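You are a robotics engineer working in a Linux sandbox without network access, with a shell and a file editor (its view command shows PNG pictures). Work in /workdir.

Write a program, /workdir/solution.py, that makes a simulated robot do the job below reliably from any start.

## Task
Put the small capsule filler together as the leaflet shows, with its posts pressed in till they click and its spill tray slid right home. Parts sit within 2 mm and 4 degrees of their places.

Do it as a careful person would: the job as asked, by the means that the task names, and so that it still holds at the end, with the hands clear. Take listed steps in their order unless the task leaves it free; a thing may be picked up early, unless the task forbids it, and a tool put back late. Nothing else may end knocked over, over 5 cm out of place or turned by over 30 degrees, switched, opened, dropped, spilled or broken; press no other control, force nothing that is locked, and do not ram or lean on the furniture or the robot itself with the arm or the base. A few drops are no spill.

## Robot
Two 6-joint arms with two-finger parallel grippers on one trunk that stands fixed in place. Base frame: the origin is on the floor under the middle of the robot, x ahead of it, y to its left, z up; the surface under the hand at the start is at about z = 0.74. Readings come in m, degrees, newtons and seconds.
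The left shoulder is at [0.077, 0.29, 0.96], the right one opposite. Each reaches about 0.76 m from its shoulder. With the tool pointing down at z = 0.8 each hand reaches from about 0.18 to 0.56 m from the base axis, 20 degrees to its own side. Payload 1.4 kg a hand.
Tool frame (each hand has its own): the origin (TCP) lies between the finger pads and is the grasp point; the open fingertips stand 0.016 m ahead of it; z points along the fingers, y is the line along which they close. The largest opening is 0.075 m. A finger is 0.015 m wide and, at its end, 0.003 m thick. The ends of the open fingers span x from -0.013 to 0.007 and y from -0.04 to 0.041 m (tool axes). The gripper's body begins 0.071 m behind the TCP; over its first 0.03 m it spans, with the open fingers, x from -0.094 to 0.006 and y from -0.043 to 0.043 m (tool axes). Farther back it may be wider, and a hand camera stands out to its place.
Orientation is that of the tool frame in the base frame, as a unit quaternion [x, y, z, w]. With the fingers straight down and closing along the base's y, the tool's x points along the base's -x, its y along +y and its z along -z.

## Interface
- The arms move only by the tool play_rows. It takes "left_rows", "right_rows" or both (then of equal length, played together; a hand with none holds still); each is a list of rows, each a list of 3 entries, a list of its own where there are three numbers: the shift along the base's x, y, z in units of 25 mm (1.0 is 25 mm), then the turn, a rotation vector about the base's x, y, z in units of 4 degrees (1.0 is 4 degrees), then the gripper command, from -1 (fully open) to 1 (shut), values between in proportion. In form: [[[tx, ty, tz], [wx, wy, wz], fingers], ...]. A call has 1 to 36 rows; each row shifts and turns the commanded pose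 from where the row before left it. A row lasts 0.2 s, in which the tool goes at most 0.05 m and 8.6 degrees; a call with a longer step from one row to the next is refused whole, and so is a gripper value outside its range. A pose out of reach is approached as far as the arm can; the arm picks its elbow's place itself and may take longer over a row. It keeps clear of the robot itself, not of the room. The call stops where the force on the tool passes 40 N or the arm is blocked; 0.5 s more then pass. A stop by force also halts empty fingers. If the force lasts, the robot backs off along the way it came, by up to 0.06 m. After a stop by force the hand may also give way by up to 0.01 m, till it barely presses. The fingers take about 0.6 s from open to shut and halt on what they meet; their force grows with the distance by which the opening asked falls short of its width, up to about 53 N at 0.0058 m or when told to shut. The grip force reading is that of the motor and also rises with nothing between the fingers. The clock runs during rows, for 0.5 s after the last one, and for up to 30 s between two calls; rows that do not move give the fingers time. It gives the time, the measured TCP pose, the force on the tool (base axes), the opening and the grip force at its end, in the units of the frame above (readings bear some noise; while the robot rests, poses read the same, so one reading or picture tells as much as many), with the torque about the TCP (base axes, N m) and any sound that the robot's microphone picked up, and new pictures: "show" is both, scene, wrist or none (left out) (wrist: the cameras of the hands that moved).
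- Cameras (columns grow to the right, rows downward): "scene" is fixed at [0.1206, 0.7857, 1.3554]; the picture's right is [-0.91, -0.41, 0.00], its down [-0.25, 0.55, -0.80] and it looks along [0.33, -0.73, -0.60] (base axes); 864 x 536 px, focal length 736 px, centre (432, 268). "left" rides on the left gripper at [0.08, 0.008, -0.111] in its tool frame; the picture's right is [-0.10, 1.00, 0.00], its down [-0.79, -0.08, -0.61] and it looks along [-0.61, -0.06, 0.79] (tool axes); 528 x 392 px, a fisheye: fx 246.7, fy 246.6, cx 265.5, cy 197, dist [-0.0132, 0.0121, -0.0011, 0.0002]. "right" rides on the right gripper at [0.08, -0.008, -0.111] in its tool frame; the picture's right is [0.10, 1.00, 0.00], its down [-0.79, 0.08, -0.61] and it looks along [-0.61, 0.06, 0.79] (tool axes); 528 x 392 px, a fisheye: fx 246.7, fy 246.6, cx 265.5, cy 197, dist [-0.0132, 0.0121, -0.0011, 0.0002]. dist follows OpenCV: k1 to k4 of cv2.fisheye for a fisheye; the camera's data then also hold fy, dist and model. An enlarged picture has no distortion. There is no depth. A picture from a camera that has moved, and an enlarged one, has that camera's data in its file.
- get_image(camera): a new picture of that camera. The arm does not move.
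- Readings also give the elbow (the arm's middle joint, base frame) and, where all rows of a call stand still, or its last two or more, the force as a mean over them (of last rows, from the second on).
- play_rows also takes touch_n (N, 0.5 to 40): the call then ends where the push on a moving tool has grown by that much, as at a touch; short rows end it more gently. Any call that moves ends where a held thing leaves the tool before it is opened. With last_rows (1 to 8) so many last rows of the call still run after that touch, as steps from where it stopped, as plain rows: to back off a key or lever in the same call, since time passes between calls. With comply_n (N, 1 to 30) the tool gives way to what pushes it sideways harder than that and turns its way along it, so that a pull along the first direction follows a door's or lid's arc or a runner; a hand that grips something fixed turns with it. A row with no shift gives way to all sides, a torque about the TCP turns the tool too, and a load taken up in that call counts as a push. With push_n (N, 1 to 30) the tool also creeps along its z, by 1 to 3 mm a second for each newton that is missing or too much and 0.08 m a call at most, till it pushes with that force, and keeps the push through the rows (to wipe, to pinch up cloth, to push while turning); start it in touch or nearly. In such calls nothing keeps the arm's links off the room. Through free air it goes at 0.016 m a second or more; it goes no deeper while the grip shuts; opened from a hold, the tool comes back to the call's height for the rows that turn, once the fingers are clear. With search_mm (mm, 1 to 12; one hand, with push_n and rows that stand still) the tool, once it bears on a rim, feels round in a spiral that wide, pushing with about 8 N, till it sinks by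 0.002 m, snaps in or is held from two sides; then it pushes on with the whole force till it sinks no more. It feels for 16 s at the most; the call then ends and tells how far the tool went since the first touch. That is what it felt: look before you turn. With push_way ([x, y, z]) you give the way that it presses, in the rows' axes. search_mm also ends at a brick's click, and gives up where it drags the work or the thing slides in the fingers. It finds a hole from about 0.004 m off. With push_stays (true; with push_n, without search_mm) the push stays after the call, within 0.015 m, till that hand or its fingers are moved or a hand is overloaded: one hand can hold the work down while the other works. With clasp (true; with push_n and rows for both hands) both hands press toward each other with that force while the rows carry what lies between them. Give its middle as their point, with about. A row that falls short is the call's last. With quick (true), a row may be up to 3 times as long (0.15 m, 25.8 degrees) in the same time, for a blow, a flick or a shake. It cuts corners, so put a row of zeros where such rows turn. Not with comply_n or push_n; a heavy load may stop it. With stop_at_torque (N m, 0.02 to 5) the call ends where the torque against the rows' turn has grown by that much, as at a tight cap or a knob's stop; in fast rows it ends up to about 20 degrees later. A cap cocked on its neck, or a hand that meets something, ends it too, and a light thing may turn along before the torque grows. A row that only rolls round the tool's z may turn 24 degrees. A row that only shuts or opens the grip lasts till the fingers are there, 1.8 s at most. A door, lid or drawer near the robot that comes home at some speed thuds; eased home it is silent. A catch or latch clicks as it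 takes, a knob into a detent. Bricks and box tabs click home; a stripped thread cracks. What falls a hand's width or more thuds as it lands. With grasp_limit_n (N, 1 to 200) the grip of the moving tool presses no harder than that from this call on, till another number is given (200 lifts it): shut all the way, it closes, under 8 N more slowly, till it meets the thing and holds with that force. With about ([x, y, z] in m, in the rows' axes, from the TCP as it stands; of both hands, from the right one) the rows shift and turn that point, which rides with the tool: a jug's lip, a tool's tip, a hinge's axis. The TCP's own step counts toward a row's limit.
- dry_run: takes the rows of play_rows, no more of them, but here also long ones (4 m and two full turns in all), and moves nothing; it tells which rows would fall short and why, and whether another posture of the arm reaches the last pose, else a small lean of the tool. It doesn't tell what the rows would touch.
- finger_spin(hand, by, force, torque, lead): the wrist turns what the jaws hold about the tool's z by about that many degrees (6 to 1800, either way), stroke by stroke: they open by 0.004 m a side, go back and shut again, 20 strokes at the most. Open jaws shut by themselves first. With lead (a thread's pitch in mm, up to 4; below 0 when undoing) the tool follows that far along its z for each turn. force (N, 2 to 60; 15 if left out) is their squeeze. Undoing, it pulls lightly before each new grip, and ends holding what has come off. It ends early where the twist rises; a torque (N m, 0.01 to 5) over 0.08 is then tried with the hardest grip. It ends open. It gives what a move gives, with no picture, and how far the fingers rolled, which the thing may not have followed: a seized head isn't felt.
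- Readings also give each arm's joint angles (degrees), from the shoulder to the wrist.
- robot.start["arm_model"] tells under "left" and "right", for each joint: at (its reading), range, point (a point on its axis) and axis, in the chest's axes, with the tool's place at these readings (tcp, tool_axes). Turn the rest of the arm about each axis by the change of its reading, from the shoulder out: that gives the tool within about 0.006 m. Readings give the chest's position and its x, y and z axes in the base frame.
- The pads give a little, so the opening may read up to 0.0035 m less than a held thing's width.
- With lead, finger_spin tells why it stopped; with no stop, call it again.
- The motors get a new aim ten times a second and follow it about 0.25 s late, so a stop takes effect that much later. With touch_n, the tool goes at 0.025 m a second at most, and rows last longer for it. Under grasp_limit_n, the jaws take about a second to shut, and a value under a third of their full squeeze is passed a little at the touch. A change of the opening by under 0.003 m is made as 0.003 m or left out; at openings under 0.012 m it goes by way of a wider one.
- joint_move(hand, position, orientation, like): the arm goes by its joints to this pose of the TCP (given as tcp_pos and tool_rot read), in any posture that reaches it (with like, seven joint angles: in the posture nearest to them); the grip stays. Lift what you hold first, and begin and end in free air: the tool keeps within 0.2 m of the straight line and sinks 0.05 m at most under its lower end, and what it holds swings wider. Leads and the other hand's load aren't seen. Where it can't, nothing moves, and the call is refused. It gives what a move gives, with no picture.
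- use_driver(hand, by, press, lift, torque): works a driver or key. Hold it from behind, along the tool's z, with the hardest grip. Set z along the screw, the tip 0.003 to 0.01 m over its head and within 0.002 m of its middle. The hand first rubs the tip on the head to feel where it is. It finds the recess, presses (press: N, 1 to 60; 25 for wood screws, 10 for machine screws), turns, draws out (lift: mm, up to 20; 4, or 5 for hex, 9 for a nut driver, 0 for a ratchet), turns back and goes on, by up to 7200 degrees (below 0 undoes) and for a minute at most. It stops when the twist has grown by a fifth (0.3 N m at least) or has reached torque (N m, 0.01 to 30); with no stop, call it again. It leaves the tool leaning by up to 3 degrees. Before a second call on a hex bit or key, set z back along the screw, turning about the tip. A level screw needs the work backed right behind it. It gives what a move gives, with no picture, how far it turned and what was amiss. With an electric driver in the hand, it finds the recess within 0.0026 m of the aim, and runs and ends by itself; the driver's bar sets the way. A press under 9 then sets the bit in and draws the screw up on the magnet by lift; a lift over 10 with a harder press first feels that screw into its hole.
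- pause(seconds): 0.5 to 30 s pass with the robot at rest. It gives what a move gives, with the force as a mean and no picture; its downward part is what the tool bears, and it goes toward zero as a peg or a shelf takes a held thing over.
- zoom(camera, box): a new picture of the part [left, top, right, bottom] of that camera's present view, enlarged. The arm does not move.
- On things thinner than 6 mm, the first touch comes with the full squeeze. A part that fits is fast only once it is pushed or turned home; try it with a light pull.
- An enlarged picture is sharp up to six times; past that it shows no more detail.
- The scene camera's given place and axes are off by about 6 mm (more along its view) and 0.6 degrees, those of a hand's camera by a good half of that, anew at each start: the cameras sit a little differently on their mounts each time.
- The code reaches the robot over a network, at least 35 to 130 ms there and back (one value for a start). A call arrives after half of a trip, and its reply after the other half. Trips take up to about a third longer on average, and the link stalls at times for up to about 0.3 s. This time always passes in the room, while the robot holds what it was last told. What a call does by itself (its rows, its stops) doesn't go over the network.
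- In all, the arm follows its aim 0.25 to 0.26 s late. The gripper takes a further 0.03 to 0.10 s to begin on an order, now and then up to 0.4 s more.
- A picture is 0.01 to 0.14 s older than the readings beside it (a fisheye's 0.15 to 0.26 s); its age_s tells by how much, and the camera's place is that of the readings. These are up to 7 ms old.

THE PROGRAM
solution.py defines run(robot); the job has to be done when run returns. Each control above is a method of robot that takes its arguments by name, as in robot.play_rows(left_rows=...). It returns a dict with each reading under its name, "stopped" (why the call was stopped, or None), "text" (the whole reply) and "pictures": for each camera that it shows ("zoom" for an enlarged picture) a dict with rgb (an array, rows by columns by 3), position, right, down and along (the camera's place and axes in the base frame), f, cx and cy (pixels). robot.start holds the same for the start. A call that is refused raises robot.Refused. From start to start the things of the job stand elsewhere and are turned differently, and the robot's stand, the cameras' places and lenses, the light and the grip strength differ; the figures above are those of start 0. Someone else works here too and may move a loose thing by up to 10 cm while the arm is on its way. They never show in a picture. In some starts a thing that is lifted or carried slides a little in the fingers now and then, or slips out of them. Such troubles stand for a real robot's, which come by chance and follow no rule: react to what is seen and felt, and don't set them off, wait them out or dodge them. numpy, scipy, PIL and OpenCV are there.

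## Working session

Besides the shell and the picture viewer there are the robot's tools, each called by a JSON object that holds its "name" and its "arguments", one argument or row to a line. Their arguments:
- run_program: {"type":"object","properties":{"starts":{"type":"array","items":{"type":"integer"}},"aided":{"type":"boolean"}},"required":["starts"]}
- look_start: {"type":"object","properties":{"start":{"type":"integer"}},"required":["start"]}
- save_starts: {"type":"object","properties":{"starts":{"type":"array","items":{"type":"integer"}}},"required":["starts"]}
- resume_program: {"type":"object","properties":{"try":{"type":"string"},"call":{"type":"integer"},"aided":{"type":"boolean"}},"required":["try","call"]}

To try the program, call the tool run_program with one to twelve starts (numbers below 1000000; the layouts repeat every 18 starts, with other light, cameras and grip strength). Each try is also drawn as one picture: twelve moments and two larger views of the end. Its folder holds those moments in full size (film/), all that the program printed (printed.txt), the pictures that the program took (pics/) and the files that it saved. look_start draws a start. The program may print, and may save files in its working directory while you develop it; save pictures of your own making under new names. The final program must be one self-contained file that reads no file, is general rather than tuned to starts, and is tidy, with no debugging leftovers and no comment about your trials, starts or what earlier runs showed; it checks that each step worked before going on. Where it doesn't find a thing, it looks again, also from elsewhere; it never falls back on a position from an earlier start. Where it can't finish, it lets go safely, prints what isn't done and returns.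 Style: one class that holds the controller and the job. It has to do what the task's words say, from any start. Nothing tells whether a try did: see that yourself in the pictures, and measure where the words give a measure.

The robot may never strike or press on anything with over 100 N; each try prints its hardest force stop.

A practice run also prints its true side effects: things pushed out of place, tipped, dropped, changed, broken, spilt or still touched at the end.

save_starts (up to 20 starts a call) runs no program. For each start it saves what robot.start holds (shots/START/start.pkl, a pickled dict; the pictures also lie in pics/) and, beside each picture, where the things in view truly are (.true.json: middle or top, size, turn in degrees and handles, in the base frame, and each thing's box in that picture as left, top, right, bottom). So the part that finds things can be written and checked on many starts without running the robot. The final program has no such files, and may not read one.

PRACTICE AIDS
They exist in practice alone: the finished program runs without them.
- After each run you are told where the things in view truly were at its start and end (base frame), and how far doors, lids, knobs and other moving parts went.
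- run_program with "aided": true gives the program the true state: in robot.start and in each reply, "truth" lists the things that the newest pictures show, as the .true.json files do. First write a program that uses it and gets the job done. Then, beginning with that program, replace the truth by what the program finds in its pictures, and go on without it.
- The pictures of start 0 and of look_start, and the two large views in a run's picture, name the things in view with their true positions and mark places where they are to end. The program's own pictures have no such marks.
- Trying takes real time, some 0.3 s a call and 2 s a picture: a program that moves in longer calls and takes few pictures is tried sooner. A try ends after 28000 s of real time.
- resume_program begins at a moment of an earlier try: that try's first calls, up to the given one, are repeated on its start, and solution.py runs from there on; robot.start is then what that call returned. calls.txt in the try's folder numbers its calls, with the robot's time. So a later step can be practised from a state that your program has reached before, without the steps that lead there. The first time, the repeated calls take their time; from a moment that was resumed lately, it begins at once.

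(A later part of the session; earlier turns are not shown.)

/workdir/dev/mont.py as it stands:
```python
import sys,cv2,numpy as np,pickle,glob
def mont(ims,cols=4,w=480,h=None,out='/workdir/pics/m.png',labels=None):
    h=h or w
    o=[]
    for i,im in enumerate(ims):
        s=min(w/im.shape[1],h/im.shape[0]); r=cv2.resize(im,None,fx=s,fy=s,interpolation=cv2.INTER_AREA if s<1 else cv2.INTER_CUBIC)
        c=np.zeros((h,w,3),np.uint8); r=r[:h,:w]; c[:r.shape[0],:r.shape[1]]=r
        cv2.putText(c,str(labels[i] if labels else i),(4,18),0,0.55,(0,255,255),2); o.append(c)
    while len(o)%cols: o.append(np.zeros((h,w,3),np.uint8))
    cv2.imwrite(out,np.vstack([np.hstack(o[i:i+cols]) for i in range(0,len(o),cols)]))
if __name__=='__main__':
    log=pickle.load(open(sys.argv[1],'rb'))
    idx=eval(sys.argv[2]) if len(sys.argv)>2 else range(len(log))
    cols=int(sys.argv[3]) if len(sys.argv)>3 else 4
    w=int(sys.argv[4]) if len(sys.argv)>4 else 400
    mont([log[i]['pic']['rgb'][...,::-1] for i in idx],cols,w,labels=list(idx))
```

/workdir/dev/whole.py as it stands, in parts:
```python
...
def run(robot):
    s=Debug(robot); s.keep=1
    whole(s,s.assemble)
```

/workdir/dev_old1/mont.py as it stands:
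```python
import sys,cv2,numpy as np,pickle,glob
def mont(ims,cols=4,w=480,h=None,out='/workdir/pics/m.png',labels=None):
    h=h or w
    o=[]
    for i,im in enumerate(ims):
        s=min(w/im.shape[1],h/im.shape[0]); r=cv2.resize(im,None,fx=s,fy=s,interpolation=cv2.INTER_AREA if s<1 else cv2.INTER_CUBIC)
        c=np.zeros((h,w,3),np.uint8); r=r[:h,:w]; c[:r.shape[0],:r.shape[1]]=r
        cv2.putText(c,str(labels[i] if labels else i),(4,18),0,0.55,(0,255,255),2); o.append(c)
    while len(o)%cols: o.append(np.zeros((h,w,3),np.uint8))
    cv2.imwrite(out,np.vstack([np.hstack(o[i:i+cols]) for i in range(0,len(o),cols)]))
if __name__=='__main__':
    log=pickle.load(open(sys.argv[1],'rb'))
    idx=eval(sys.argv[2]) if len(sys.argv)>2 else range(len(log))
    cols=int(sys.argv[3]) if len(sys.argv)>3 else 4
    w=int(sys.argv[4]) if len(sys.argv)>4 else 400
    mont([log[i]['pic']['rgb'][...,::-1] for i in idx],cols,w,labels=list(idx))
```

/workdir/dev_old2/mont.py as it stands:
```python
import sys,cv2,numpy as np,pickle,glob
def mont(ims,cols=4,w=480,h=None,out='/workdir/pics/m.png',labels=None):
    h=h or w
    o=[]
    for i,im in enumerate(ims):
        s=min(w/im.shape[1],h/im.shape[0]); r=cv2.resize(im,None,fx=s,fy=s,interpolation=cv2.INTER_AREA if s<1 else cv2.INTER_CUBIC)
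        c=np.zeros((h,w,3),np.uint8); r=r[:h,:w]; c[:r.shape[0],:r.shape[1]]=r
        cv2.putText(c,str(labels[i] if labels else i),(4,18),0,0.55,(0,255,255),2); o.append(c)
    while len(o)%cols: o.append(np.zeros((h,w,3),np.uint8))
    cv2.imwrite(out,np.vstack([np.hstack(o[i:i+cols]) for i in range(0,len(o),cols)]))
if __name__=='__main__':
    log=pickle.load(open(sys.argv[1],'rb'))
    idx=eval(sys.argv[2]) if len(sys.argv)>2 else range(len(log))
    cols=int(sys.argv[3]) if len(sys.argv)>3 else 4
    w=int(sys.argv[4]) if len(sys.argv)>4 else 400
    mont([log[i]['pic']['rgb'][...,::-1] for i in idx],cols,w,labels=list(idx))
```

{"name": "run_program", "arguments": {
  "starts": [112,113,114,115,116,117,118,119,120,121,122,123]
}}

```text
start 112: the program ran to its end; ended at 789 s after 458 calls; force stops 0; side effects: none; picture: runs/057_start112/film.png
truly, at the start (base frame, m): filler base middle [0.496, 0.051, 0.751], turned 7.0 degrees; spill tray middle [0.386, 0.368, 0.753], turned 50.0 degrees; spacer middle [0.455, 0.467, 0.749], turned -74.0 degrees; spacer middle [0.336, 0.197, 0.753], turned -106.0 degrees; spacer middle [0.36, 0.227, 0.753], turned -85.0 degrees; spacer middle [0.561, 0.274, 0.753], turned 94.0 degrees; narrow body plate middle [0.473, -0.169, 0.748], turned -81.0 degrees; narrow middle plate middle [0.554, -0.156, 0.748], turned -81.0 degrees; narrow capping plate middle [0.392, -0.181, 0.75], turned -81.0 degrees; narrow tamper middle [0.492, -0.291, 0.761], turned 9.0 degrees; guide post middle [0.534, 0.386, 0.777], turned -96.0 degrees; guide post middle [0.529, 0.331, 0.777], turned -96.0 degrees; guide post middle [0.523, 0.275, 0.777], turned -96.0 degrees; guide post middle [0.518, 0.219, 0.777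], turned -96.0 degrees; plate tray middle [0.479, -0.204, 0.744], turned -81.0 degrees; post tray middle [0.441, 0.311, 0.747], turned -96.0 degrees
truly, at the end (base frame, m): filler base middle [0.391, 0.034, 0.751], turned -135.0 degrees; spill tray middle [0.382, 0.043, 0.765], turned -135.0 degrees; spacer middle [0.446, 0.067, 0.768], turned -143.0 degrees; spacer middle [0.337, 0.002, 0.768], turned -141.0 degrees; spacer middle [0.424, 0.089, 0.768], turned -114.0 degrees; spacer middle [0.359, -0.021, 0.768], turned 55.0 degrees; narrow body plate middle [0.391, 0.034, 0.782], turned -135.0 degrees; narrow middle plate middle [0.391, 0.035, 0.791], turned -135.0 degrees; narrow capping plate middle [0.391, 0.035, 0.801], turned -135.0 degrees; narrow tamper middle [0.39, 0.035, 0.814], turned 46.0 degrees; guide post middle [0.446, 0.067, 0.78], turned -151.0 degrees; guide post middle [0.359, -0.021, 0.78], turned -145.0 degrees; guide post middle [0.423, 0.09, 0.78], turned -138.0 degrees; guide post middle [0.336, 0.001, 0.78], turned -129.0 degrees; post tray middle [0.441, 0.312, 0.747], turned -95.0 degrees; plate tray middle [0.479, -0.204, 0.744], turned -81.0 degrees
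The capsule filler is put together.

start 113: the program ran to its end; ended at 862 s after 498 calls; force stops 0; side effects: none; picture: runs/057_start113/film.png
truly, at the start (base frame, m): filler base middle [0.443, 0.042, 0.751], turned 63.0 degrees; spill tray middle [0.357, 0.346, 0.753], turned -68.0 degrees; spacer middle [0.46, 0.447, 0.753], turned 84.0 degrees; spacer middle [0.475, 0.402, 0.753], turned 42.0 degrees; spacer middle [0.423, 0.208, 0.753], turned 115.0 degrees; spacer middle [0.39, 0.225, 0.753], turned -74.0 degrees; narrow body plate middle [0.476, -0.217, 0.748], turned -95.0 degrees; narrow middle plate middle [0.558, -0.224, 0.748], turned -95.0 degrees; narrow capping plate middle [0.394, -0.21, 0.75], turned -95.0 degrees; narrow tamper middle [0.465, -0.341, 0.761], turned -5.0 degrees; guide post middle [0.532, 0.419, 0.777], turned -88.0 degrees; guide post middle [0.534, 0.363, 0.777], turned -88.0 degrees; guide post middle [0.536, 0.307, 0.777], turned -88.0 degrees; guide post middle [0.538, 0.251, 0.777], turned -88.0 degrees; post tray middle [0.45, 0.332, 0.747], turned -88.0 degrees; plate tray middle [0.473, -0.253, 0.744], turned -95.0 degrees
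truly, at the end (base frame, m): filler base middle [0.401, 0.037, 0.751], turned -135.0 degrees; spill tray middle [0.393, 0.047, 0.765], turned -135.0 degrees; spacer middle [0.457, 0.07, 0.768], turned 78.0 degrees; spacer middle [0.369, -0.018, 0.768], turned -21.0 degrees; spacer middle [0.346, 0.004, 0.768], turned 63.0 degrees; spacer middle [0.434, 0.093, 0.768], turned -111.0 degrees; narrow body plate middle [0.402, 0.037, 0.782], turned -135.0 degrees; narrow middle plate middle [0.402, 0.037, 0.791], turned -135.0 degrees; narrow capping plate middle [0.401, 0.037, 0.801], turned -135.0 degrees; narrow tamper middle [0.401, 0.036, 0.814], turned 45.0 degrees; guide post middle [0.457, 0.07, 0.78], turned -150.0 degrees; guide post middle [0.369, -0.018, 0.78], turned -146.0 degrees; guide post middle [0.434, 0.092, 0.78], turned -135.0 degrees; guide post middle [0.346, 0.005, 0.78], turned -125.0 degrees; post tray middle [0.45, 0.332, 0.747], turned -88.0 degrees; plate tray middle [0.473, -0.253, 0.744], turned -95.0 degrees
Trying again: the right arm stopped: stopped in row 6 (right hand): the held thing left the tool; the commanded pose is now the measured one
The capsule filler is put together.

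start 114: the program ran to its end; ended at 782 s after 458 calls; force stops 0; side effects: none; picture: runs/057_start114/film.png
truly, at the start (base frame, m): filler base middle [0.438, -0.152, 0.751], turned -65.0 degrees; spill tray middle [0.275, 0.143, 0.753], turned -128.0 degrees; spacer middle [0.479, 0.27, 0.753], turned 177.0 degrees; spacer middle [0.36, 0.187, 0.753], turned 163.0 degrees; spacer middle [0.446, 0.03, 0.749], turned 179.0 degrees; spacer middle [0.51, 0.27, 0.749], turned 144.0 degrees; narrow body plate middle [0.375, -0.379, 0.748], turned -94.0 degrees; narrow middle plate middle [0.457, -0.384, 0.748], turned -94.0 degrees; narrow capping plate middle [0.293, -0.373, 0.75], turned -94.0 degrees; narrow tamper middle [0.329, -0.503, 0.761], turned -27.0 degrees; guide post middle [0.445, 0.259, 0.777], turned -90.0 degrees; guide post middle [0.445, 0.203, 0.777], turned -90.0 degrees; guide post middle [0.445, 0.147, 0.777], turned -90.0 degrees; guide post middle [0.445, 0.091, 0.777], turned -90.0 degrees; plate tray middle [0.372, -0.415, 0.744], turned -94.0 degrees; post tray middle [0.36, 0.175, 0.747], turned -90.0 degrees
truly, at the end (base frame, m): filler base middle [0.351, -0.076, 0.751], turned -143.0 degrees; spill tray middle [0.343, -0.066, 0.765], turned -142.0 degrees; spacer middle [0.311, -0.126, 0.768], turned 170.0 degrees; spacer middle [0.391, -0.026, 0.768], turned 136.0 degrees; spacer middle [0.292, -0.101, 0.768], turned 133.0 degrees; narrow body plate middle [0.35, -0.076, 0.782], turned -143.0 degrees; narrow middle plate middle [0.35, -0.077, 0.791], turned -143.0 degrees; narrow capping plate middle [0.35, -0.076, 0.801], turned -143.0 degrees; narrow tamper middle [0.349, -0.076, 0.814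], turned 38.0 degrees; guide post middle [0.41, -0.051, 0.78], turned -134.0 degrees; guide post middle [0.311, -0.127, 0.78], turned -127.0 degrees; guide post middle [0.39, -0.026, 0.78], turned -122.0 degrees; guide post middle [0.292, -0.101, 0.78], turned -114.0 degrees; plate tray middle [0.372, -0.415, 0.744], turned -94.0 degrees; post tray middle [0.36, 0.175, 0.747], turned -90.0 degrees; green t-shirt middle [0.455, 0.701, 0.781], its own corners (two of the hem, then the upper outer ends) [[0.319, 0.745, 0.742], [0.455, 0.72, 0.741], [0.369, 0.624, 0.743], [0.385, 0.78, 0.741]], the middle of its top edge [0.594, 0.692, 0.749], 13% lying open
The capsule filler is put together.

start 115: the program ran to its end; ended at 836 s after 487 calls; force stops 0; side effects: none; picture: runs/057_start115/film.png
truly, at the start (base frame, m): filler base middle [0.42, -0.105, 0.751], turned -111.0 degrees; spill tray middle [0.355, 0.148, 0.753], turned -83.0 degrees; spacer middle [0.371, 0.237, 0.753], turned 96.0 degrees; spacer middle [0.309, 0.068, 0.753], turned 104.0 degrees; spacer middle [0.298, 0.106, 0.753], turned -81.0 degrees; spacer middle [0.521, 0.317, 0.749], turned -18.0 degrees; narrow body plate middle [0.393, -0.316, 0.748], turned -94.0 degrees; narrow middle plate middle [0.475, -0.321, 0.748], turned -94.0 degrees; narrow capping plate middle [0.311, -0.311, 0.75], turned -94.0 degrees; narrow tamper middle [0.439, -0.443, 0.761], turned 18.0 degrees; guide post middle [0.491, 0.25, 0.777], turned -83.0 degrees; guide post middle [0.498, 0.194, 0.777], turned -83.0 degrees; guide post middle [0.505, 0.139, 0.777], turned -83.0 degrees; guide post middle [0.512, 0.083, 0.777], turned -83.0 degrees; plate tray middle [0.391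, -0.352, 0.744], turned -94.0 degrees; post tray middle [0.417, 0.156, 0.747], turned -83.0 degrees
truly, at the end (base frame, m): filler base middle [0.346, -0.069, 0.751], turned -142.0 degrees; spill tray middle [0.338, -0.059, 0.765], turned -142.0 degrees; spacer middle [0.308, -0.12, 0.768], turned 49.0 degrees; spacer middle [0.287, -0.095, 0.768], turned 72.0 degrees; spacer middle [0.385, -0.018, 0.768], turned -66.0 degrees; spacer middle [0.405, -0.043, 0.768], turned -14.0 degrees; narrow body plate middle [0.347, -0.069, 0.782], turned -142.0 degrees; narrow middle plate middle [0.346, -0.069, 0.791], turned -142.0 degrees; narrow capping plate middle [0.346, -0.069, 0.801], turned -142.0 degrees; narrow tamper middle [0.347, -0.07, 0.814], turned 38.0 degrees; guide post middle [0.405, -0.043, 0.78], turned -128.0 degrees; guide post middle [0.308, -0.12, 0.78], turned -124.0 degrees; guide post middle [0.385, -0.018, 0.78], turned -114.0 degrees; guide post middle [0.288, -0.095, 0.78], turned -108.0 degrees; plate tray middle [0.391, -0.352, 0.744], turned -94.0 degrees; post tray middle [0.417, 0.156, 0.747], turned -83.0 degrees
The capsule filler is put together.

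start 116: the program ran to its end; ended at 843 s after 472 calls; force stops 0; side effects: none; picture: runs/057_start116/film.png
truly, at the start (base frame, m): filler base middle [0.439, 0.015, 0.751], turned -121.0 degrees; spill tray middle [0.346, 0.325, 0.753], turned -89.0 degrees; spacer middle [0.458, 0.438, 0.753], turned -98.0 degrees; spacer middle [0.438, 0.242, 0.753], turned 14.0 degrees; spacer middle [0.338, 0.446, 0.753], turned 119.0 degrees; spacer middle [0.522, 0.338, 0.753], turned -90.0 degrees; narrow body plate middle [0.402, -0.238, 0.748], turned -80.0 degrees; narrow middle plate middle [0.483, -0.224, 0.748], turned -80.0 degrees; narrow capping plate middle [0.321, -0.252, 0.75], turned -80.0 degrees; narrow tamper middle [0.423, -0.36, 0.761], turned 10.0 degrees; guide post middle [0.493, 0.411, 0.777], turned -89.0 degrees; guide post middle [0.494, 0.355, 0.777], turned -89.0 degrees; guide post middle [0.495, 0.299, 0.777], turned -89.0 degrees; guide post middle [0.496, 0.243, 0.777], turned -89.0 degrees; plate tray middle [0.408, -0.273, 0.744], turned -80.0 degrees; post tray middle [0.409, 0.326, 0.747], turned -89.0 degrees
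truly, at the end (base frame, m): filler base middle [0.359, 0.024, 0.751], turned -134.0 degrees; spill tray middle [0.35, 0.032, 0.765], turned -134.0 degrees; spacer middle [0.413, 0.058, 0.768], turned -158.0 degrees; spacer middle [0.305, -0.01, 0.768], turned -20.0 degrees; spacer middle [0.328, -0.033, 0.768], turned 86.0 degrees; spacer middle [0.391, 0.08, 0.768], turned -141.0 degrees; narrow body plate middle [0.359, 0.023, 0.782], turned -134.0 degrees; narrow middle plate middle [0.359, 0.023, 0.791], turned 46.0 degrees; narrow capping plate middle [0.359, 0.023, 0.801], turned -134.0 degrees; narrow tamper middle [0.358, 0.023, 0.814], turned 46.0 degrees; guide post middle [0.413, 0.058, 0.78], turned -148.0 degrees; guide post middle [0.328, -0.032, 0.78], turned -141.0 degrees; guide post middle [0.39, 0.08, 0.78], turned -132.0 degrees; guide post middle [0.305, -0.01, 0.78], turned -124.0 degrees; plate tray middle [0.408, -0.273, 0.744], turned -80.0 degrees; post tray middle [0.409, 0.326, 0.747], turned -89.0 degrees
The capsule filler is put together.

start 117: the program ran to its end; ended at 1588 s after 935 calls; force stops 0; side effects: none; picture: runs/057_start117/film.png
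truly, at the start (base frame, m): filler base middle [0.463, -0.085, 0.751], turned -53.0 degrees; spill tray middle [0.336, 0.168, 0.753], turned -83.0 degrees; spacer middle [0.318, 0.279, 0.753], turned 10.0 degrees; spacer middle [0.352, 0.086, 0.753], turned 81.0 degrees; spacer middle [0.435, 0.19, 0.753], turned -110.0 degrees; spacer middle [0.56, 0.205, 0.746], turned -82.0 degrees; narrow body plate middle [0.389, -0.337, 0.748], turned -91.0 degrees; narrow middle plate middle [0.471, -0.339, 0.748], turned -91.0 degrees; narrow capping plate middle [0.307, -0.336, 0.75], turned -91.0 degrees; narrow tamper middle [0.465, -0.458, 0.761], turned -162.0 degrees; guide post middle [0.473, 0.269, 0.777], turned -83.0 degrees; guide post middle [0.48, 0.213, 0.777], turned -83.0 degrees; guide post middle [0.486, 0.158, 0.777], turned -83.0 degrees; guide post middle [0.493, 0.102, 0.777], turned -83.0 degrees; plate tray middle [0.389, -0.373, 0.744], turned -91.0 degrees; post tray middle [0.399, 0.175, 0.747], turned -83.0 degrees
truly, at the end (base frame, m): filler base middle [0.341, -0.068, 0.751], turned -136.0 degrees; spill tray middle [0.332, -0.059, 0.765], turned -136.0 degrees; spacer middle [0.308, -0.122, 0.768], turned -31.0 degrees; spacer middle [0.285, -0.1, 0.768], turned 69.0 degrees; spacer middle [0.374, -0.013, 0.768], turned -141.0 degrees; spacer middle [0.396, -0.036, 0.768], turned 6.0 degrees; narrow body plate middle [0.341, -0.068, 0.782], turned -136.0 degrees; narrow middle plate middle [0.341, -0.068, 0.791], turned -136.0 degrees; narrow capping plate middle [0.34, -0.068, 0.801], turned -136.0 degrees; narrow tamper middle [0.34, -0.067, 0.814], turned -136.0 degrees; guide post middle [0.396, -0.036, 0.78], turned -125.0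 degrees; guide post middle [0.308, -0.123, 0.78], turned -119.0 degrees; guide post middle [0.374, -0.013, 0.78], turned -112.0 degrees; guide post middle [0.285, -0.1, 0.78], turned -105.0 degrees; plate tray middle [0.389, -0.373, 0.744], turned -91.0 degrees; post tray middle [0.398, 0.175, 0.747], turned -83.0 degrees
Trying again: the tamper does not go in
Trying again: the tamper does not go in
The capsule filler is put together.

start 118: the program ran to its end; ended at 815 s after 467 calls; force stops 0; side effects: none; picture: runs/057_start118/film.png
truly, at the start (base frame, m): filler base middle [0.42, 0.036, 0.751], turned -38.0 degrees; spill tray middle [0.358, 0.338, 0.753], turned 13.0 degrees; spacer middle [0.341, 0.254, 0.753], turned 42.0 degrees; spacer middle [0.329, 0.173, 0.749], turned -118.0 degrees; spacer middle [0.296, 0.462, 0.753], turned 25.0 degrees; spacer middle [0.335, 0.456, 0.753], turned 34.0 degrees; narrow body plate middle [0.342, -0.201, 0.748], turned -70.0 degrees; narrow middle plate middle [0.419, -0.173, 0.748], turned -70.0 degrees; narrow capping plate middle [0.265, -0.229, 0.75], turned -70.0 degrees; narrow tamper middle [0.377, -0.341, 0.761], turned 65.0 degrees; guide post middle [0.456, 0.432, 0.777], turned -86.0 degrees; guide post middle [0.46, 0.376, 0.777], turned -86.0 degrees; guide post middle [0.463, 0.321, 0.777], turned -86.0 degrees; guide post middle [0.467, 0.265, 0.777], turned -86.0 degrees; plate tray middle [0.355, -0.235, 0.744], turned -70.0 degrees; post tray middle [0.377, 0.343, 0.747], turned -86.0 degrees
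truly, at the end (base frame, m): filler base middle [0.347, 0.027, 0.751], turned -131.0 degrees; spill tray middle [0.338, 0.036, 0.765], turned -131.0 degrees; spacer middle [0.377, 0.084, 0.768], turned 13.0 degrees; spacer middle [0.294, -0.009, 0.768], turned -134.0 degrees; spacer middle [0.401, 0.063, 0.768], turned -14.0 degrees; spacer middle [0.318, -0.031, 0.768], turned -45.0 degrees; narrow body plate middle [0.347, 0.027, 0.782], turned 48.0 degrees; narrow middle plate middle [0.347, 0.027, 0.791], turned -132.0 degrees; narrow capping plate middle [0.347, 0.027, 0.801], turned -132.0 degrees; narrow tamper middle [0.347, 0.028, 0.814], turned 49.0 degrees; guide post middle [0.4, 0.063, 0.78], turned -148.0 degrees; guide post middle [0.318, -0.03, 0.78], turned -141.0 degrees; guide post middle [0.376, 0.084, 0.78], turned -132.0 degrees; guide post middle [0.294, -0.009, 0.78], turned -121.0 degrees; post tray middle [0.377, 0.343, 0.747], turned -86.0 degrees; plate tray middle [0.348, -0.22, 0.744], turned -69.0 degrees
The capsule filler is put together.

start 119: the program ran to its end; ended at 852 s after 492 calls; force stops 0; side effects: none; picture: runs/057_start119/film.png
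truly, at the start (base frame, m): filler base middle [0.443, -0.021, 0.751], turned -157.0 degrees; spill tray middle [0.27, 0.248, 0.753], turned 103.0 degrees; spacer middle [0.258, 0.143, 0.753], turned 40.0 degrees; spacer middle [0.338, 0.363, 0.753], turned -2.0 degrees; spacer middle [0.516, 0.18, 0.746], turned 79.0 degrees; spacer middle [0.302, 0.351, 0.753], turned -166.0 degrees; narrow body plate middle [0.403, -0.322, 0.748], turned -95.0 degrees; narrow middle plate middle [0.484, -0.328, 0.748], turned -95.0 degrees; narrow capping plate middle [0.321, -0.315, 0.75], turned -95.0 degrees; narrow tamper middle [0.321, -0.466, 0.761], turned 175.0 degrees; guide post middle [0.427, 0.335, 0.777], turned -87.0 degrees; guide post middle [0.43, 0.279, 0.777], turned -87.0 degrees; guide post middle [0.432, 0.223, 0.777], turned -87.0 degrees; guide post middle [0.435, 0.167, 0.777], turned -87.0 degrees; plate tray middle [0.4, -0.357, 0.744], turned -95.0 degrees; post tray middle [0.346, 0.247, 0.747], turned -87.0 degrees
truly, at the end (base frame, m): filler base middle [0.335, -0.025, 0.751], turned -134.0 degrees; spill tray middle [0.325, -0.017, 0.765], turned -134.0 degrees; spacer middle [0.28, -0.059, 0.768], turned 25.0 degrees; spacer middle [0.303, -0.081, 0.768], turned -52.0 degrees; spacer middle [0.389, 0.008, 0.768], turned -127.0 degrees; spacer middle [0.367, 0.031, 0.768], turned -163.0 degrees; narrow body plate middle [0.336, -0.025, 0.782], turned -134.0 degrees; narrow middle plate middle [0.335, -0.026, 0.791], turned -134.0 degrees; narrow capping plate middle [0.335, -0.026, 0.801], turned -134.0 degrees; narrow tamper middle [0.335, -0.026, 0.814], turned -134.0 degrees; guide post middle [0.39, 0.008, 0.78], turned -138.0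 degrees; guide post middle [0.303, -0.081, 0.78], turned -127.0 degrees; guide post middle [0.367, 0.03, 0.78], turned -120.0 degrees; guide post middle [0.28, -0.059, 0.78], turned -117.0 degrees; plate tray middle [0.4, -0.357, 0.744], turned -95.0 degrees; post tray middle [0.346, 0.247, 0.747], turned -87.0 degrees
Trying again: the right arm stopped: stopped in row 5 (right hand): the held thing left the tool; the commanded pose is now the measured one
The capsule filler is put together.

start 120: the program ran to its end; ended at 854 s after 474 calls; force stops 0; side effects: none; picture: runs/057_start120/film.png
truly, at the start (base frame, m): filler base middle [0.337, 0.049, 0.751], turned 56.0 degrees; spill tray middle [0.308, 0.359, 0.753], turned 154.0 degrees; spacer middle [0.46, 0.351, 0.753], turned 3.0 degrees; spacer middle [0.493, 0.249, 0.753], turned -111.0 degrees; spacer middle [0.417, 0.258, 0.753], turned -146.0 degrees; spacer middle [0.236, 0.252, 0.753], turned 169.0 degrees; narrow body plate middle [0.342, -0.178, 0.748], turned -81.0 degrees; narrow middle plate middle [0.423, -0.165, 0.748], turned -81.0 degrees; narrow capping plate middle [0.261, -0.19, 0.75], turned -81.0 degrees; narrow tamper middle [0.331, -0.301, 0.761], turned -3.0 degrees; guide post middle [0.424, 0.403, 0.777], turned -81.0 degrees; guide post middle [0.433, 0.348, 0.777], turned -81.0 degrees; guide post middle [0.441, 0.292, 0.777], turned -81.0 degrees; guide post middle [0.45, 0.237, 0.777], turned -81.0 degrees; post tray middle [0.353, 0.307, 0.747], turned -81.0 degrees; plate tray middle [0.347, -0.213, 0.744], turned -81.0 degrees
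truly, at the end (base frame, m): filler base middle [0.361, 0.018, 0.751], turned -133.0 degrees; spill tray middle [0.351, 0.026, 0.765], turned -133.0 degrees; spacer middle [0.414, 0.052, 0.768], turned -50.0 degrees; spacer middle [0.33, -0.039, 0.768], turned -151.0 degrees; spacer middle [0.306, -0.017, 0.768], turned 176.0 degrees; spacer middle [0.391, 0.073, 0.768], turned 45.0 degrees; narrow body plate middle [0.361, 0.018, 0.782], turned -133.0 degrees; narrow middle plate middle [0.361, 0.018, 0.791], turned -133.0 degrees; narrow capping plate middle [0.361, 0.018, 0.801], turned -133.0 degrees; narrow tamper middle [0.36, 0.018, 0.814], turned 47.0 degrees; guide post middle [0.415, 0.052, 0.78], turned -143.0 degrees; guide post middle [0.33, -0.039, 0.78], turned -132.0 degrees; guide post middle [0.391, 0.074, 0.78], turned -122.0 degrees; guide post middle [0.307, -0.017, 0.78], turned -116.0 degrees; post tray middle [0.353, 0.307, 0.747], turned -81.0 degrees; plate tray middle [0.347, -0.213, 0.744], turned -81.0 degrees
The capsule filler is put together.

start 121: the program ran to its end; ended at 781 s after 466 calls; force stops 0; side effects: none; picture: runs/057_start121/film.png
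truly, at the start (base frame, m): filler base middle [0.378, 0.05, 0.751], turned 178.0 degrees; spill tray middle [0.369, 0.337, 0.753], turned -97.0 degrees; spacer middle [0.373, 0.444, 0.753], turned 137.0 degrees; spacer middle [0.544, 0.228, 0.753], turned 54.0 degrees; spacer middle [0.405, 0.254, 0.753], turned 134.0 degrees; spacer middle [0.46, 0.363, 0.753], turned -17.0 degrees; narrow body plate middle [0.43, -0.168, 0.748], turned -82.0 degrees; narrow middle plate middle [0.511, -0.156, 0.748], turned -82.0 degrees; narrow capping plate middle [0.349, -0.18, 0.75], turned -82.0 degrees; narrow tamper middle [0.448, -0.291, 0.761], turned 8.0 degrees; guide post middle [0.525, 0.403, 0.777], turned -97.0 degrees; guide post middle [0.519, 0.348, 0.777], turned -97.0 degrees; guide post middle [0.513, 0.292, 0.777], turned -97.0 degrees; guide post middle [0.506, 0.236, 0.777], turned -97.0 degrees; plate tray middle [0.435, -0.204, 0.744], turned -82.0 degrees; post tray middle [0.431, 0.329, 0.747], turned -97.0 degrees
truly, at the end (base frame, m): filler base middle [0.387, 0.045, 0.751], turned -134.0 degrees; spill tray middle [0.378, 0.054, 0.765], turned -134.0 degrees; spacer middle [0.442, 0.079, 0.768], turned 76.0 degrees; spacer middle [0.332, 0.012, 0.768], turned 98.0 degrees; spacer middle [0.355, -0.01, 0.768], turned -73.0 degrees; narrow body plate middle [0.388, 0.046, 0.782], turned -134.0 degrees; narrow middle plate middle [0.387, 0.045, 0.791], turned -134.0 degrees; narrow capping plate middle [0.388, 0.045, 0.801], turned -134.0 degrees; narrow tamper middle [0.387, 0.045, 0.814], turned 46.0 degrees; guide post middle [0.442, 0.079, 0.78], turned -152.0 degrees; guide post middle [0.356, -0.01, 0.78], turned -146.0 degrees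; guide post middle [0.419, 0.101, 0.78], turned -142.0 degrees; guide post middle [0.333, 0.012, 0.78], turned -132.0 degrees; post tray middle [0.431, 0.329, 0.747], turned -97.0 degrees; plate tray middle [0.435, -0.204, 0.744], turned -82.0 degrees
The capsule filler is put together.

start 122: the program ran to its end; ended at 853 s after 469 calls; force stops 0; side effects: none; picture: runs/057_start122/film.png
truly, at the start (base frame, m): filler base middle [0.489, -0.035, 0.751], turned -46.0 degrees; spill tray middle [0.399, 0.225, 0.753], turned -88.0 degrees; spacer middle [0.517, 0.259, 0.753], turned -58.0 degrees; spacer middle [0.451, 0.103, 0.753], turned 14.0 degrees; spacer middle [0.379, 0.344, 0.753], turned 132.0 degrees; spacer middle [0.515, 0.223, 0.753], turned -172.0 degrees; narrow body plate middle [0.458, -0.297, 0.748], turned -69.0 degrees; narrow middle plate middle [0.534, -0.268, 0.748], turned -69.0 degrees; narrow capping plate middle [0.381, -0.326, 0.75], turned -69.0 degrees; narrow tamper middle [0.554, -0.392, 0.761], turned 7.0 degrees; guide post middle [0.544, 0.314, 0.777], turned -88.0 degrees; guide post middle [0.546, 0.258, 0.777], turned -88.0 degrees; guide post middle [0.547, 0.202, 0.777], turned -88.0 degrees; guide post middle [0.549, 0.146, 0.777], turned -88.0 degrees; plate tray middle [0.47, -0.331, 0.744], turned -69.0 degrees; post tray middle [0.462, 0.227, 0.747], turned -88.0 degrees
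truly, at the end (base frame, m): filler base middle [0.415, -0.031, 0.751], turned -144.0 degrees; spill tray middle [0.408, -0.021, 0.765], turned -144.0 degrees; spacer middle [0.356, -0.055, 0.768], turned -14.0 degrees; spacer middle [0.375, -0.081, 0.768], turned 65.0 degrees; narrow body plate middle [0.415, -0.031, 0.782], turned 36.0 degrees; narrow middle plate middle [0.415, -0.031, 0.791], turned 36.0 degrees; narrow capping plate middle [0.415, -0.032, 0.801], turned 36.0 degrees; narrow tamper middle [0.415, -0.031, 0.814], turned 36.0 degrees; guide post middle [0.475, -0.008, 0.78], turned -145.0 degrees; guide post middle [0.375, -0.081, 0.78], turned -136.0 degrees; guide post middle [0.456, 0.018, 0.78], turned -131.0 degrees; guide post middle [0.356, -0.055, 0.78], turned -124.0 degrees; plate tray middle [0.47, -0.331, 0.744], turned -69.0 degrees; post tray middle [0.462, 0.227, 0.747], turned -88.0 degrees
The capsule filler is put together.

start 123: the program ran to its end; ended at 818 s after 462 calls; force stops 0; side effects: none; picture: runs/057_start123/film.png
truly, at the start (base frame, m): filler base middle [0.438, -0.076, 0.751], turned 95.0 degrees; spill tray middle [0.4, 0.21, 0.753], turned -102.0 degrees; spacer middle [0.532, 0.345, 0.753], turned 57.0 degrees; spacer middle [0.403, 0.336, 0.753], turned 60.0 degrees; spacer middle [0.585, 0.082, 0.749], turned -47.0 degrees; spacer middle [0.514, 0.179, 0.753], turned -139.0 degrees; narrow body plate middle [0.476, -0.316, 0.748], turned -105.0 degrees; narrow middle plate middle [0.555, -0.338, 0.748], turned -105.0 degrees; narrow capping plate middle [0.397, -0.295, 0.75], turned -105.0 degrees; narrow tamper middle [0.443, -0.436, 0.761], turned -15.0 degrees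; guide post middle [0.545, 0.309, 0.777], turned -90.0 degrees; guide post middle [0.545, 0.253, 0.777], turned -90.0 degrees; guide post middle [0.545, 0.197, 0.777], turned -90.0 degrees; guide post middle [0.545, 0.141, 0.777], turned -90.0 degrees; plate tray middle [0.467, -0.351, 0.744], turned -105.0 degrees; post tray middle [0.46, 0.225, 0.747], turned -90.0 degrees
truly, at the end (base frame, m): filler base middle [0.411, -0.03, 0.751], turned -144.0 degrees; spill tray middle [0.404, -0.02, 0.765], turned -145.0 degrees; spacer middle [0.471, -0.007, 0.768], turned 45.0 degrees; spacer middle [0.371, -0.079, 0.768], turned -33.0 degrees; spacer middle [0.351, -0.054, 0.768], turned -81.0 degrees; narrow body plate middle [0.411, -0.031, 0.782], turned -145.0 degrees; narrow middle plate middle [0.411, -0.031, 0.791], turned -144.0 degrees; narrow capping plate middle [0.411, -0.03, 0.801], turned -144.0 degrees; narrow tamper middle [0.411, -0.03, 0.814], turned 35.0 degrees; guide post middle [0.471, -0.007, 0.78], turned -146.0 degrees; guide post middle [0.37, -0.079, 0.78], turned -136.0 degrees; guide post middle [0.452, 0.019, 0.78], turned -132.0 degrees; guide post middle [0.351, -0.053, 0.78], turned -127.0 degrees; plate tray middle [0.467, -0.351, 0.744], turned -105.0 degrees; post tray middle [0.46, 0.225, 0.747], turned -90.0 degrees
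The capsule filler is put together.
```

```bash
cd /workdir; cat dev/z.py; sed -n '400,935p' runs/057_start117/calls.txt | awk '{printf "%s:%s ",$1,substr($NF,1,1)} END{print ""}' | cut -c1-3500; ls runs/057_start117 runs/057_start117/film | head -30
```

```text
import sys,glob,cv2,os
sys.path.insert(0,'/workdir/dev')
from mont import mont
# z.py run first last cols w : zoom pictures by call number
d='/workdir/runs/'+sys.argv[1]
calls=[l.split() for l in open(d+'/calls.txt')]; z=[int(c[0]) for c in calls if c[-1] in('zoom',)]
P=sorted(glob.glob(d+'/pics/*zoom.png'),key=lambda p:int(os.path.basename(p).split('_')[0]))
want=eval(sys.argv[2]); sel=[(n,p) for n,p in zip(z,P) if n in want]
print(len(z),len(P),[n for n,_ in sel])
mont([cv2.imread(p) for _,p in sel],int(sys.argv[3]),int(sys.argv[4]),labels=[n for n,_ in sel])
400:p 401:p 402:p 403:p 404:z 405:z 406:p 407:p 408:p 409:z 410:z 411:p 412:z 413:z 414:p 415:p 416:z 417:p 418:z 419:p 420:z 421:p 422:p 423:p 424:p 425:p 426:z 427:p 428:z 429:z 430:p 431:z 432:z 433:p 434:p 435:p 436:p 437:p 438:z 439:z 440:p 441:p 442:p 443:z 444:z 445:p 446:z 447:p 448:z 449:p 450:z 451:p 452:p 453:p 454:p 455:p 456:z 457:p 458:z 459:z 460:p 461:z 462:z 463:p 464:p 465:p 466:z 467:z 468:p 469:p 470:p 471:z 472:z 473:p 474:z 475:p 476:z 477:p 478:z 479:p 480:p 481:p 482:p 483:p 484:z 485:p 486:z 487:z 488:p 489:z 490:z 491:p 492:p 493:p 494:p 495:p 496:z 497:z 498:p 499:p 500:p 501:z 502:z 503:p 504:z 505:p 506:z 507:p 508:z 509:p 510:p 511:p 512:p 513:z 514:p 515:z 516:z 517:p 518:z 519:z 520:p 521:z 522:z 523:p 524:z 525:z 526:p 527:p 528:p 529:p 530:p 531:p 532:p 533:p 534:p 535:p 536:p 537:p 538:p 539:z 540:z 541:p 542:p 543:z 544:z 545:p 546:z 547:z 548:p 549:z 550:z 551:p 552:p 553:p 554:p 555:p 556:p 557:p 558:p 559:p 560:p 561:p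 562:p 563:p 564:z 565:z 566:p 567:p 568:z 569:z 570:p 571:z 572:z 573:p 574:z 575:z 576:p 577:p 578:p 579:p 580:p 581:p 582:p 583:p 584:p 585:p 586:p 587:p 588:p 589:z 590:z 591:p 592:p 593:z 594:z 595:p 596:z 597:z 598:p 599:z 600:z 601:p 602:p 603:p 604:p 605:p 606:p 607:p 608:p 609:p 610:p 611:p 612:p 613:p 614:z 615:z 616:p 617:p 618:z 619:z 620:p 621:z 622:z 623:p 624:z 625:z 626:p 627:p 628:p 629:p 630:p 631:p 632:p 633:p 634:p 635:p 636:p 637:p 638:p 639:z 640:z 641:p 642:p 643:z 644:z 645:p 646:z 647:z 648:p 649:z 650:z 651:p 652:p 653:p 654:p 655:p 656:z 657:z 658:p 659:p 660:z 661:z 662:p 663:z 664:z 665:p 666:z 667:z 668:p 669:p 670:p 671:p 672:p 673:z 674:z 675:p 676:p 677:z 678:z 679:p 680:z 681:z 682:p 683:z 684:z 685:p 686:p 687:p 688:p 689:p 690:p 691:p 692:p 693:p 694:p 695:p 696:p 697:p 698:z 699:z 700:p 701:p 702:z 703:p 704:z 705:z 706:p 707:z 708:z 709:p 710:p 711:p 712:p 713:p 714:p 715:p 716:p 717:p 718:z 719:z 720:p 721:p 722:z 723:z 724:p 725:z 726:z 727:p 728:z 729:z 730:p 731:p 732:p 733:p 734:p 735:p 736:p 737:p 738:p 739:p 740:p 741:p 742:p 743:z 744:z 745:p 746:p 747:z 748:z 749:p 750:z 751:z 752:p 753:z 754:z 755:p 756:p 757:p 758:p 759:p 760:p 761:p 762:p 763:p 764:p 765:p 766:p 767:p 768:z 769:z 770:p 771:p 772:z 773:z 774:p 775:z 776:z 777:p 778:z 779:z 780:p 781:p 782:p 783:p 784:p 785:p 786:p 787:p 788:p 789:p 790:p 791:p 792:p 793:z 794:z 795:p 796:p 797:z 798:z 799:p 800:z 801:z 802:p 803:z 804:z 805:p 806:p 807:p 808:p 809:p 810:p 811:p 812:p 813:p 814:p 815:p 816:p 817:p 818:z 819:z 820:p 821:p 822:z 823:z 824:p 825:z 826:z 827:p 828:z 829:z 830:p 831:p 832:p 833:p 834:p 835:p 836:p 837:p 838:p 839:p 840:p 841:p 842:p 843:z 844:z 845:p 846:p 847:z 848:z 849:p 850:z 851:z 852:p 853:z 854:z 855:p 856:p 857:p 858:p 859:p 860:z 861:z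 862:p 863:p 864:z 865:z 866:p 867:p 868:p 869:p 870:p 871:p 872:p 873:p 874:p 875:p 876:p 877:p 878:p 879:z 880:z 881:p 882:p 883:p 884:p 885:p 886:p 887:p 888:z 889:z 890:p 891:z 892:z 893:p 894:z 895:z 896:p 897:z 898:p 899:z 900:p 901:z 902:p 903:z 904:p 905:p 906:p 907:p 908:p 909:p 910:z 911:p 912:z 913:z 914:p 915:z 916:z 917:p 918:z 919:z 920:p 921:z 922:z 923:p 924:p 925:p 926:p 927:p 928:z 929:z 930:p 931:p 932:p 933:z 934:z 935:p 
runs/057_start117:
calls.txt
film
film.png
pics
printed.txt
solution.py

runs/057_start117/film:
00_0s.png
01_56s.png
02_94s.png
03_174s.png
04_250s.png
05_386s.png
06_530s.png
07_772s.png
08_905s.png
09_1117s.png
10_1308s.png
11_1588s.png
```

View /workdir/runs/057_start117/film.png

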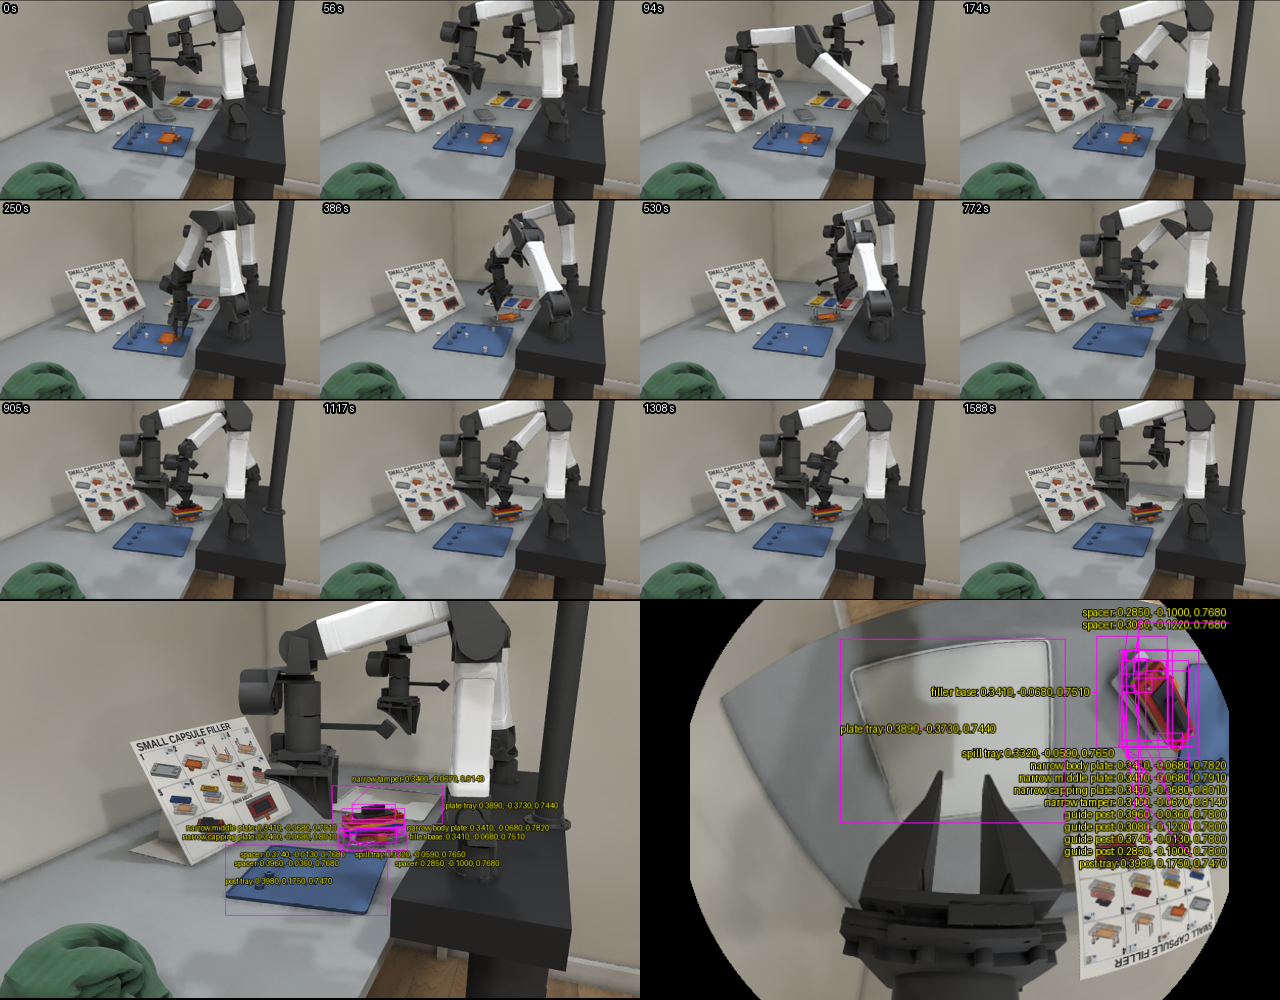

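```bash
cd /workdir; python3 dev/z.py 057_start117 "[474,476,478,484,486,487,489,490,496,497,501,502,513,515,516,818,819,879,880,888,889,910,912,928]" 6 320
```

```text
357 357 [474, 476, 478, 484, 486, 487, 489, 490, 496, 497, 501, 502, 513, 515, 516, 818, 819, 879, 880, 888, 889, 910, 912, 928]
```

View /workdir/pics/m.png

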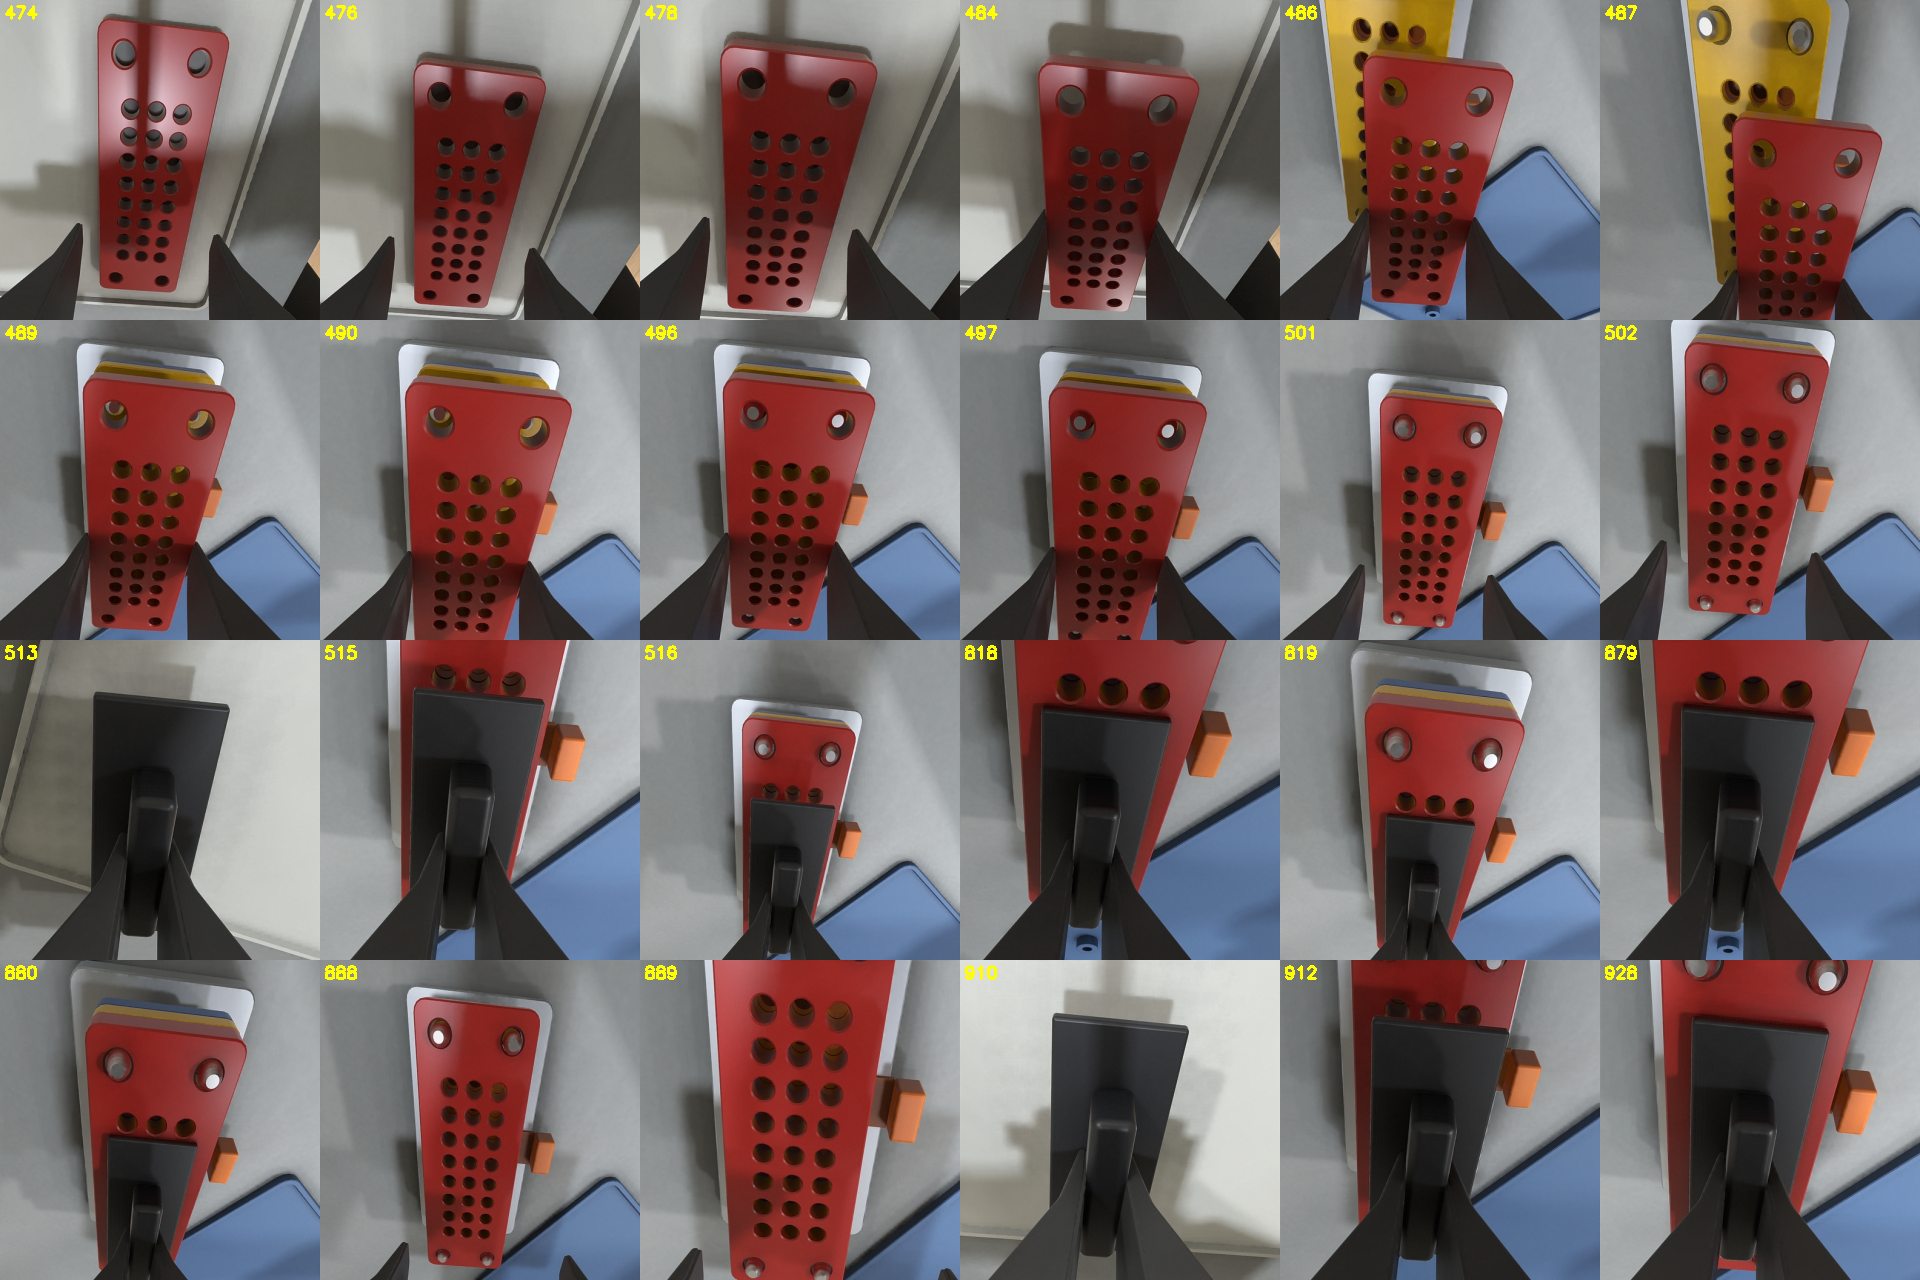

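```bash
cd /workdir; cat dev/whole.py; sed 's/s=Debug(robot)/s=Debug(robot); s.keep=1/' dev/whole.py > solution.py; cat solution.py
```

```text
import sys; sys.path.insert(0,'/workdir/dev')
from debug import *
@guard
def run(robot):
    s=Debug(robot); s.keep=1
    whole(s,s.assemble)
import sys; sys.path.insert(0,'/workdir/dev')
from debug import *
@guard
def run(robot):
    s=Debug(robot); s.keep=1; s.keep=1
    whole(s,s.assemble)
```

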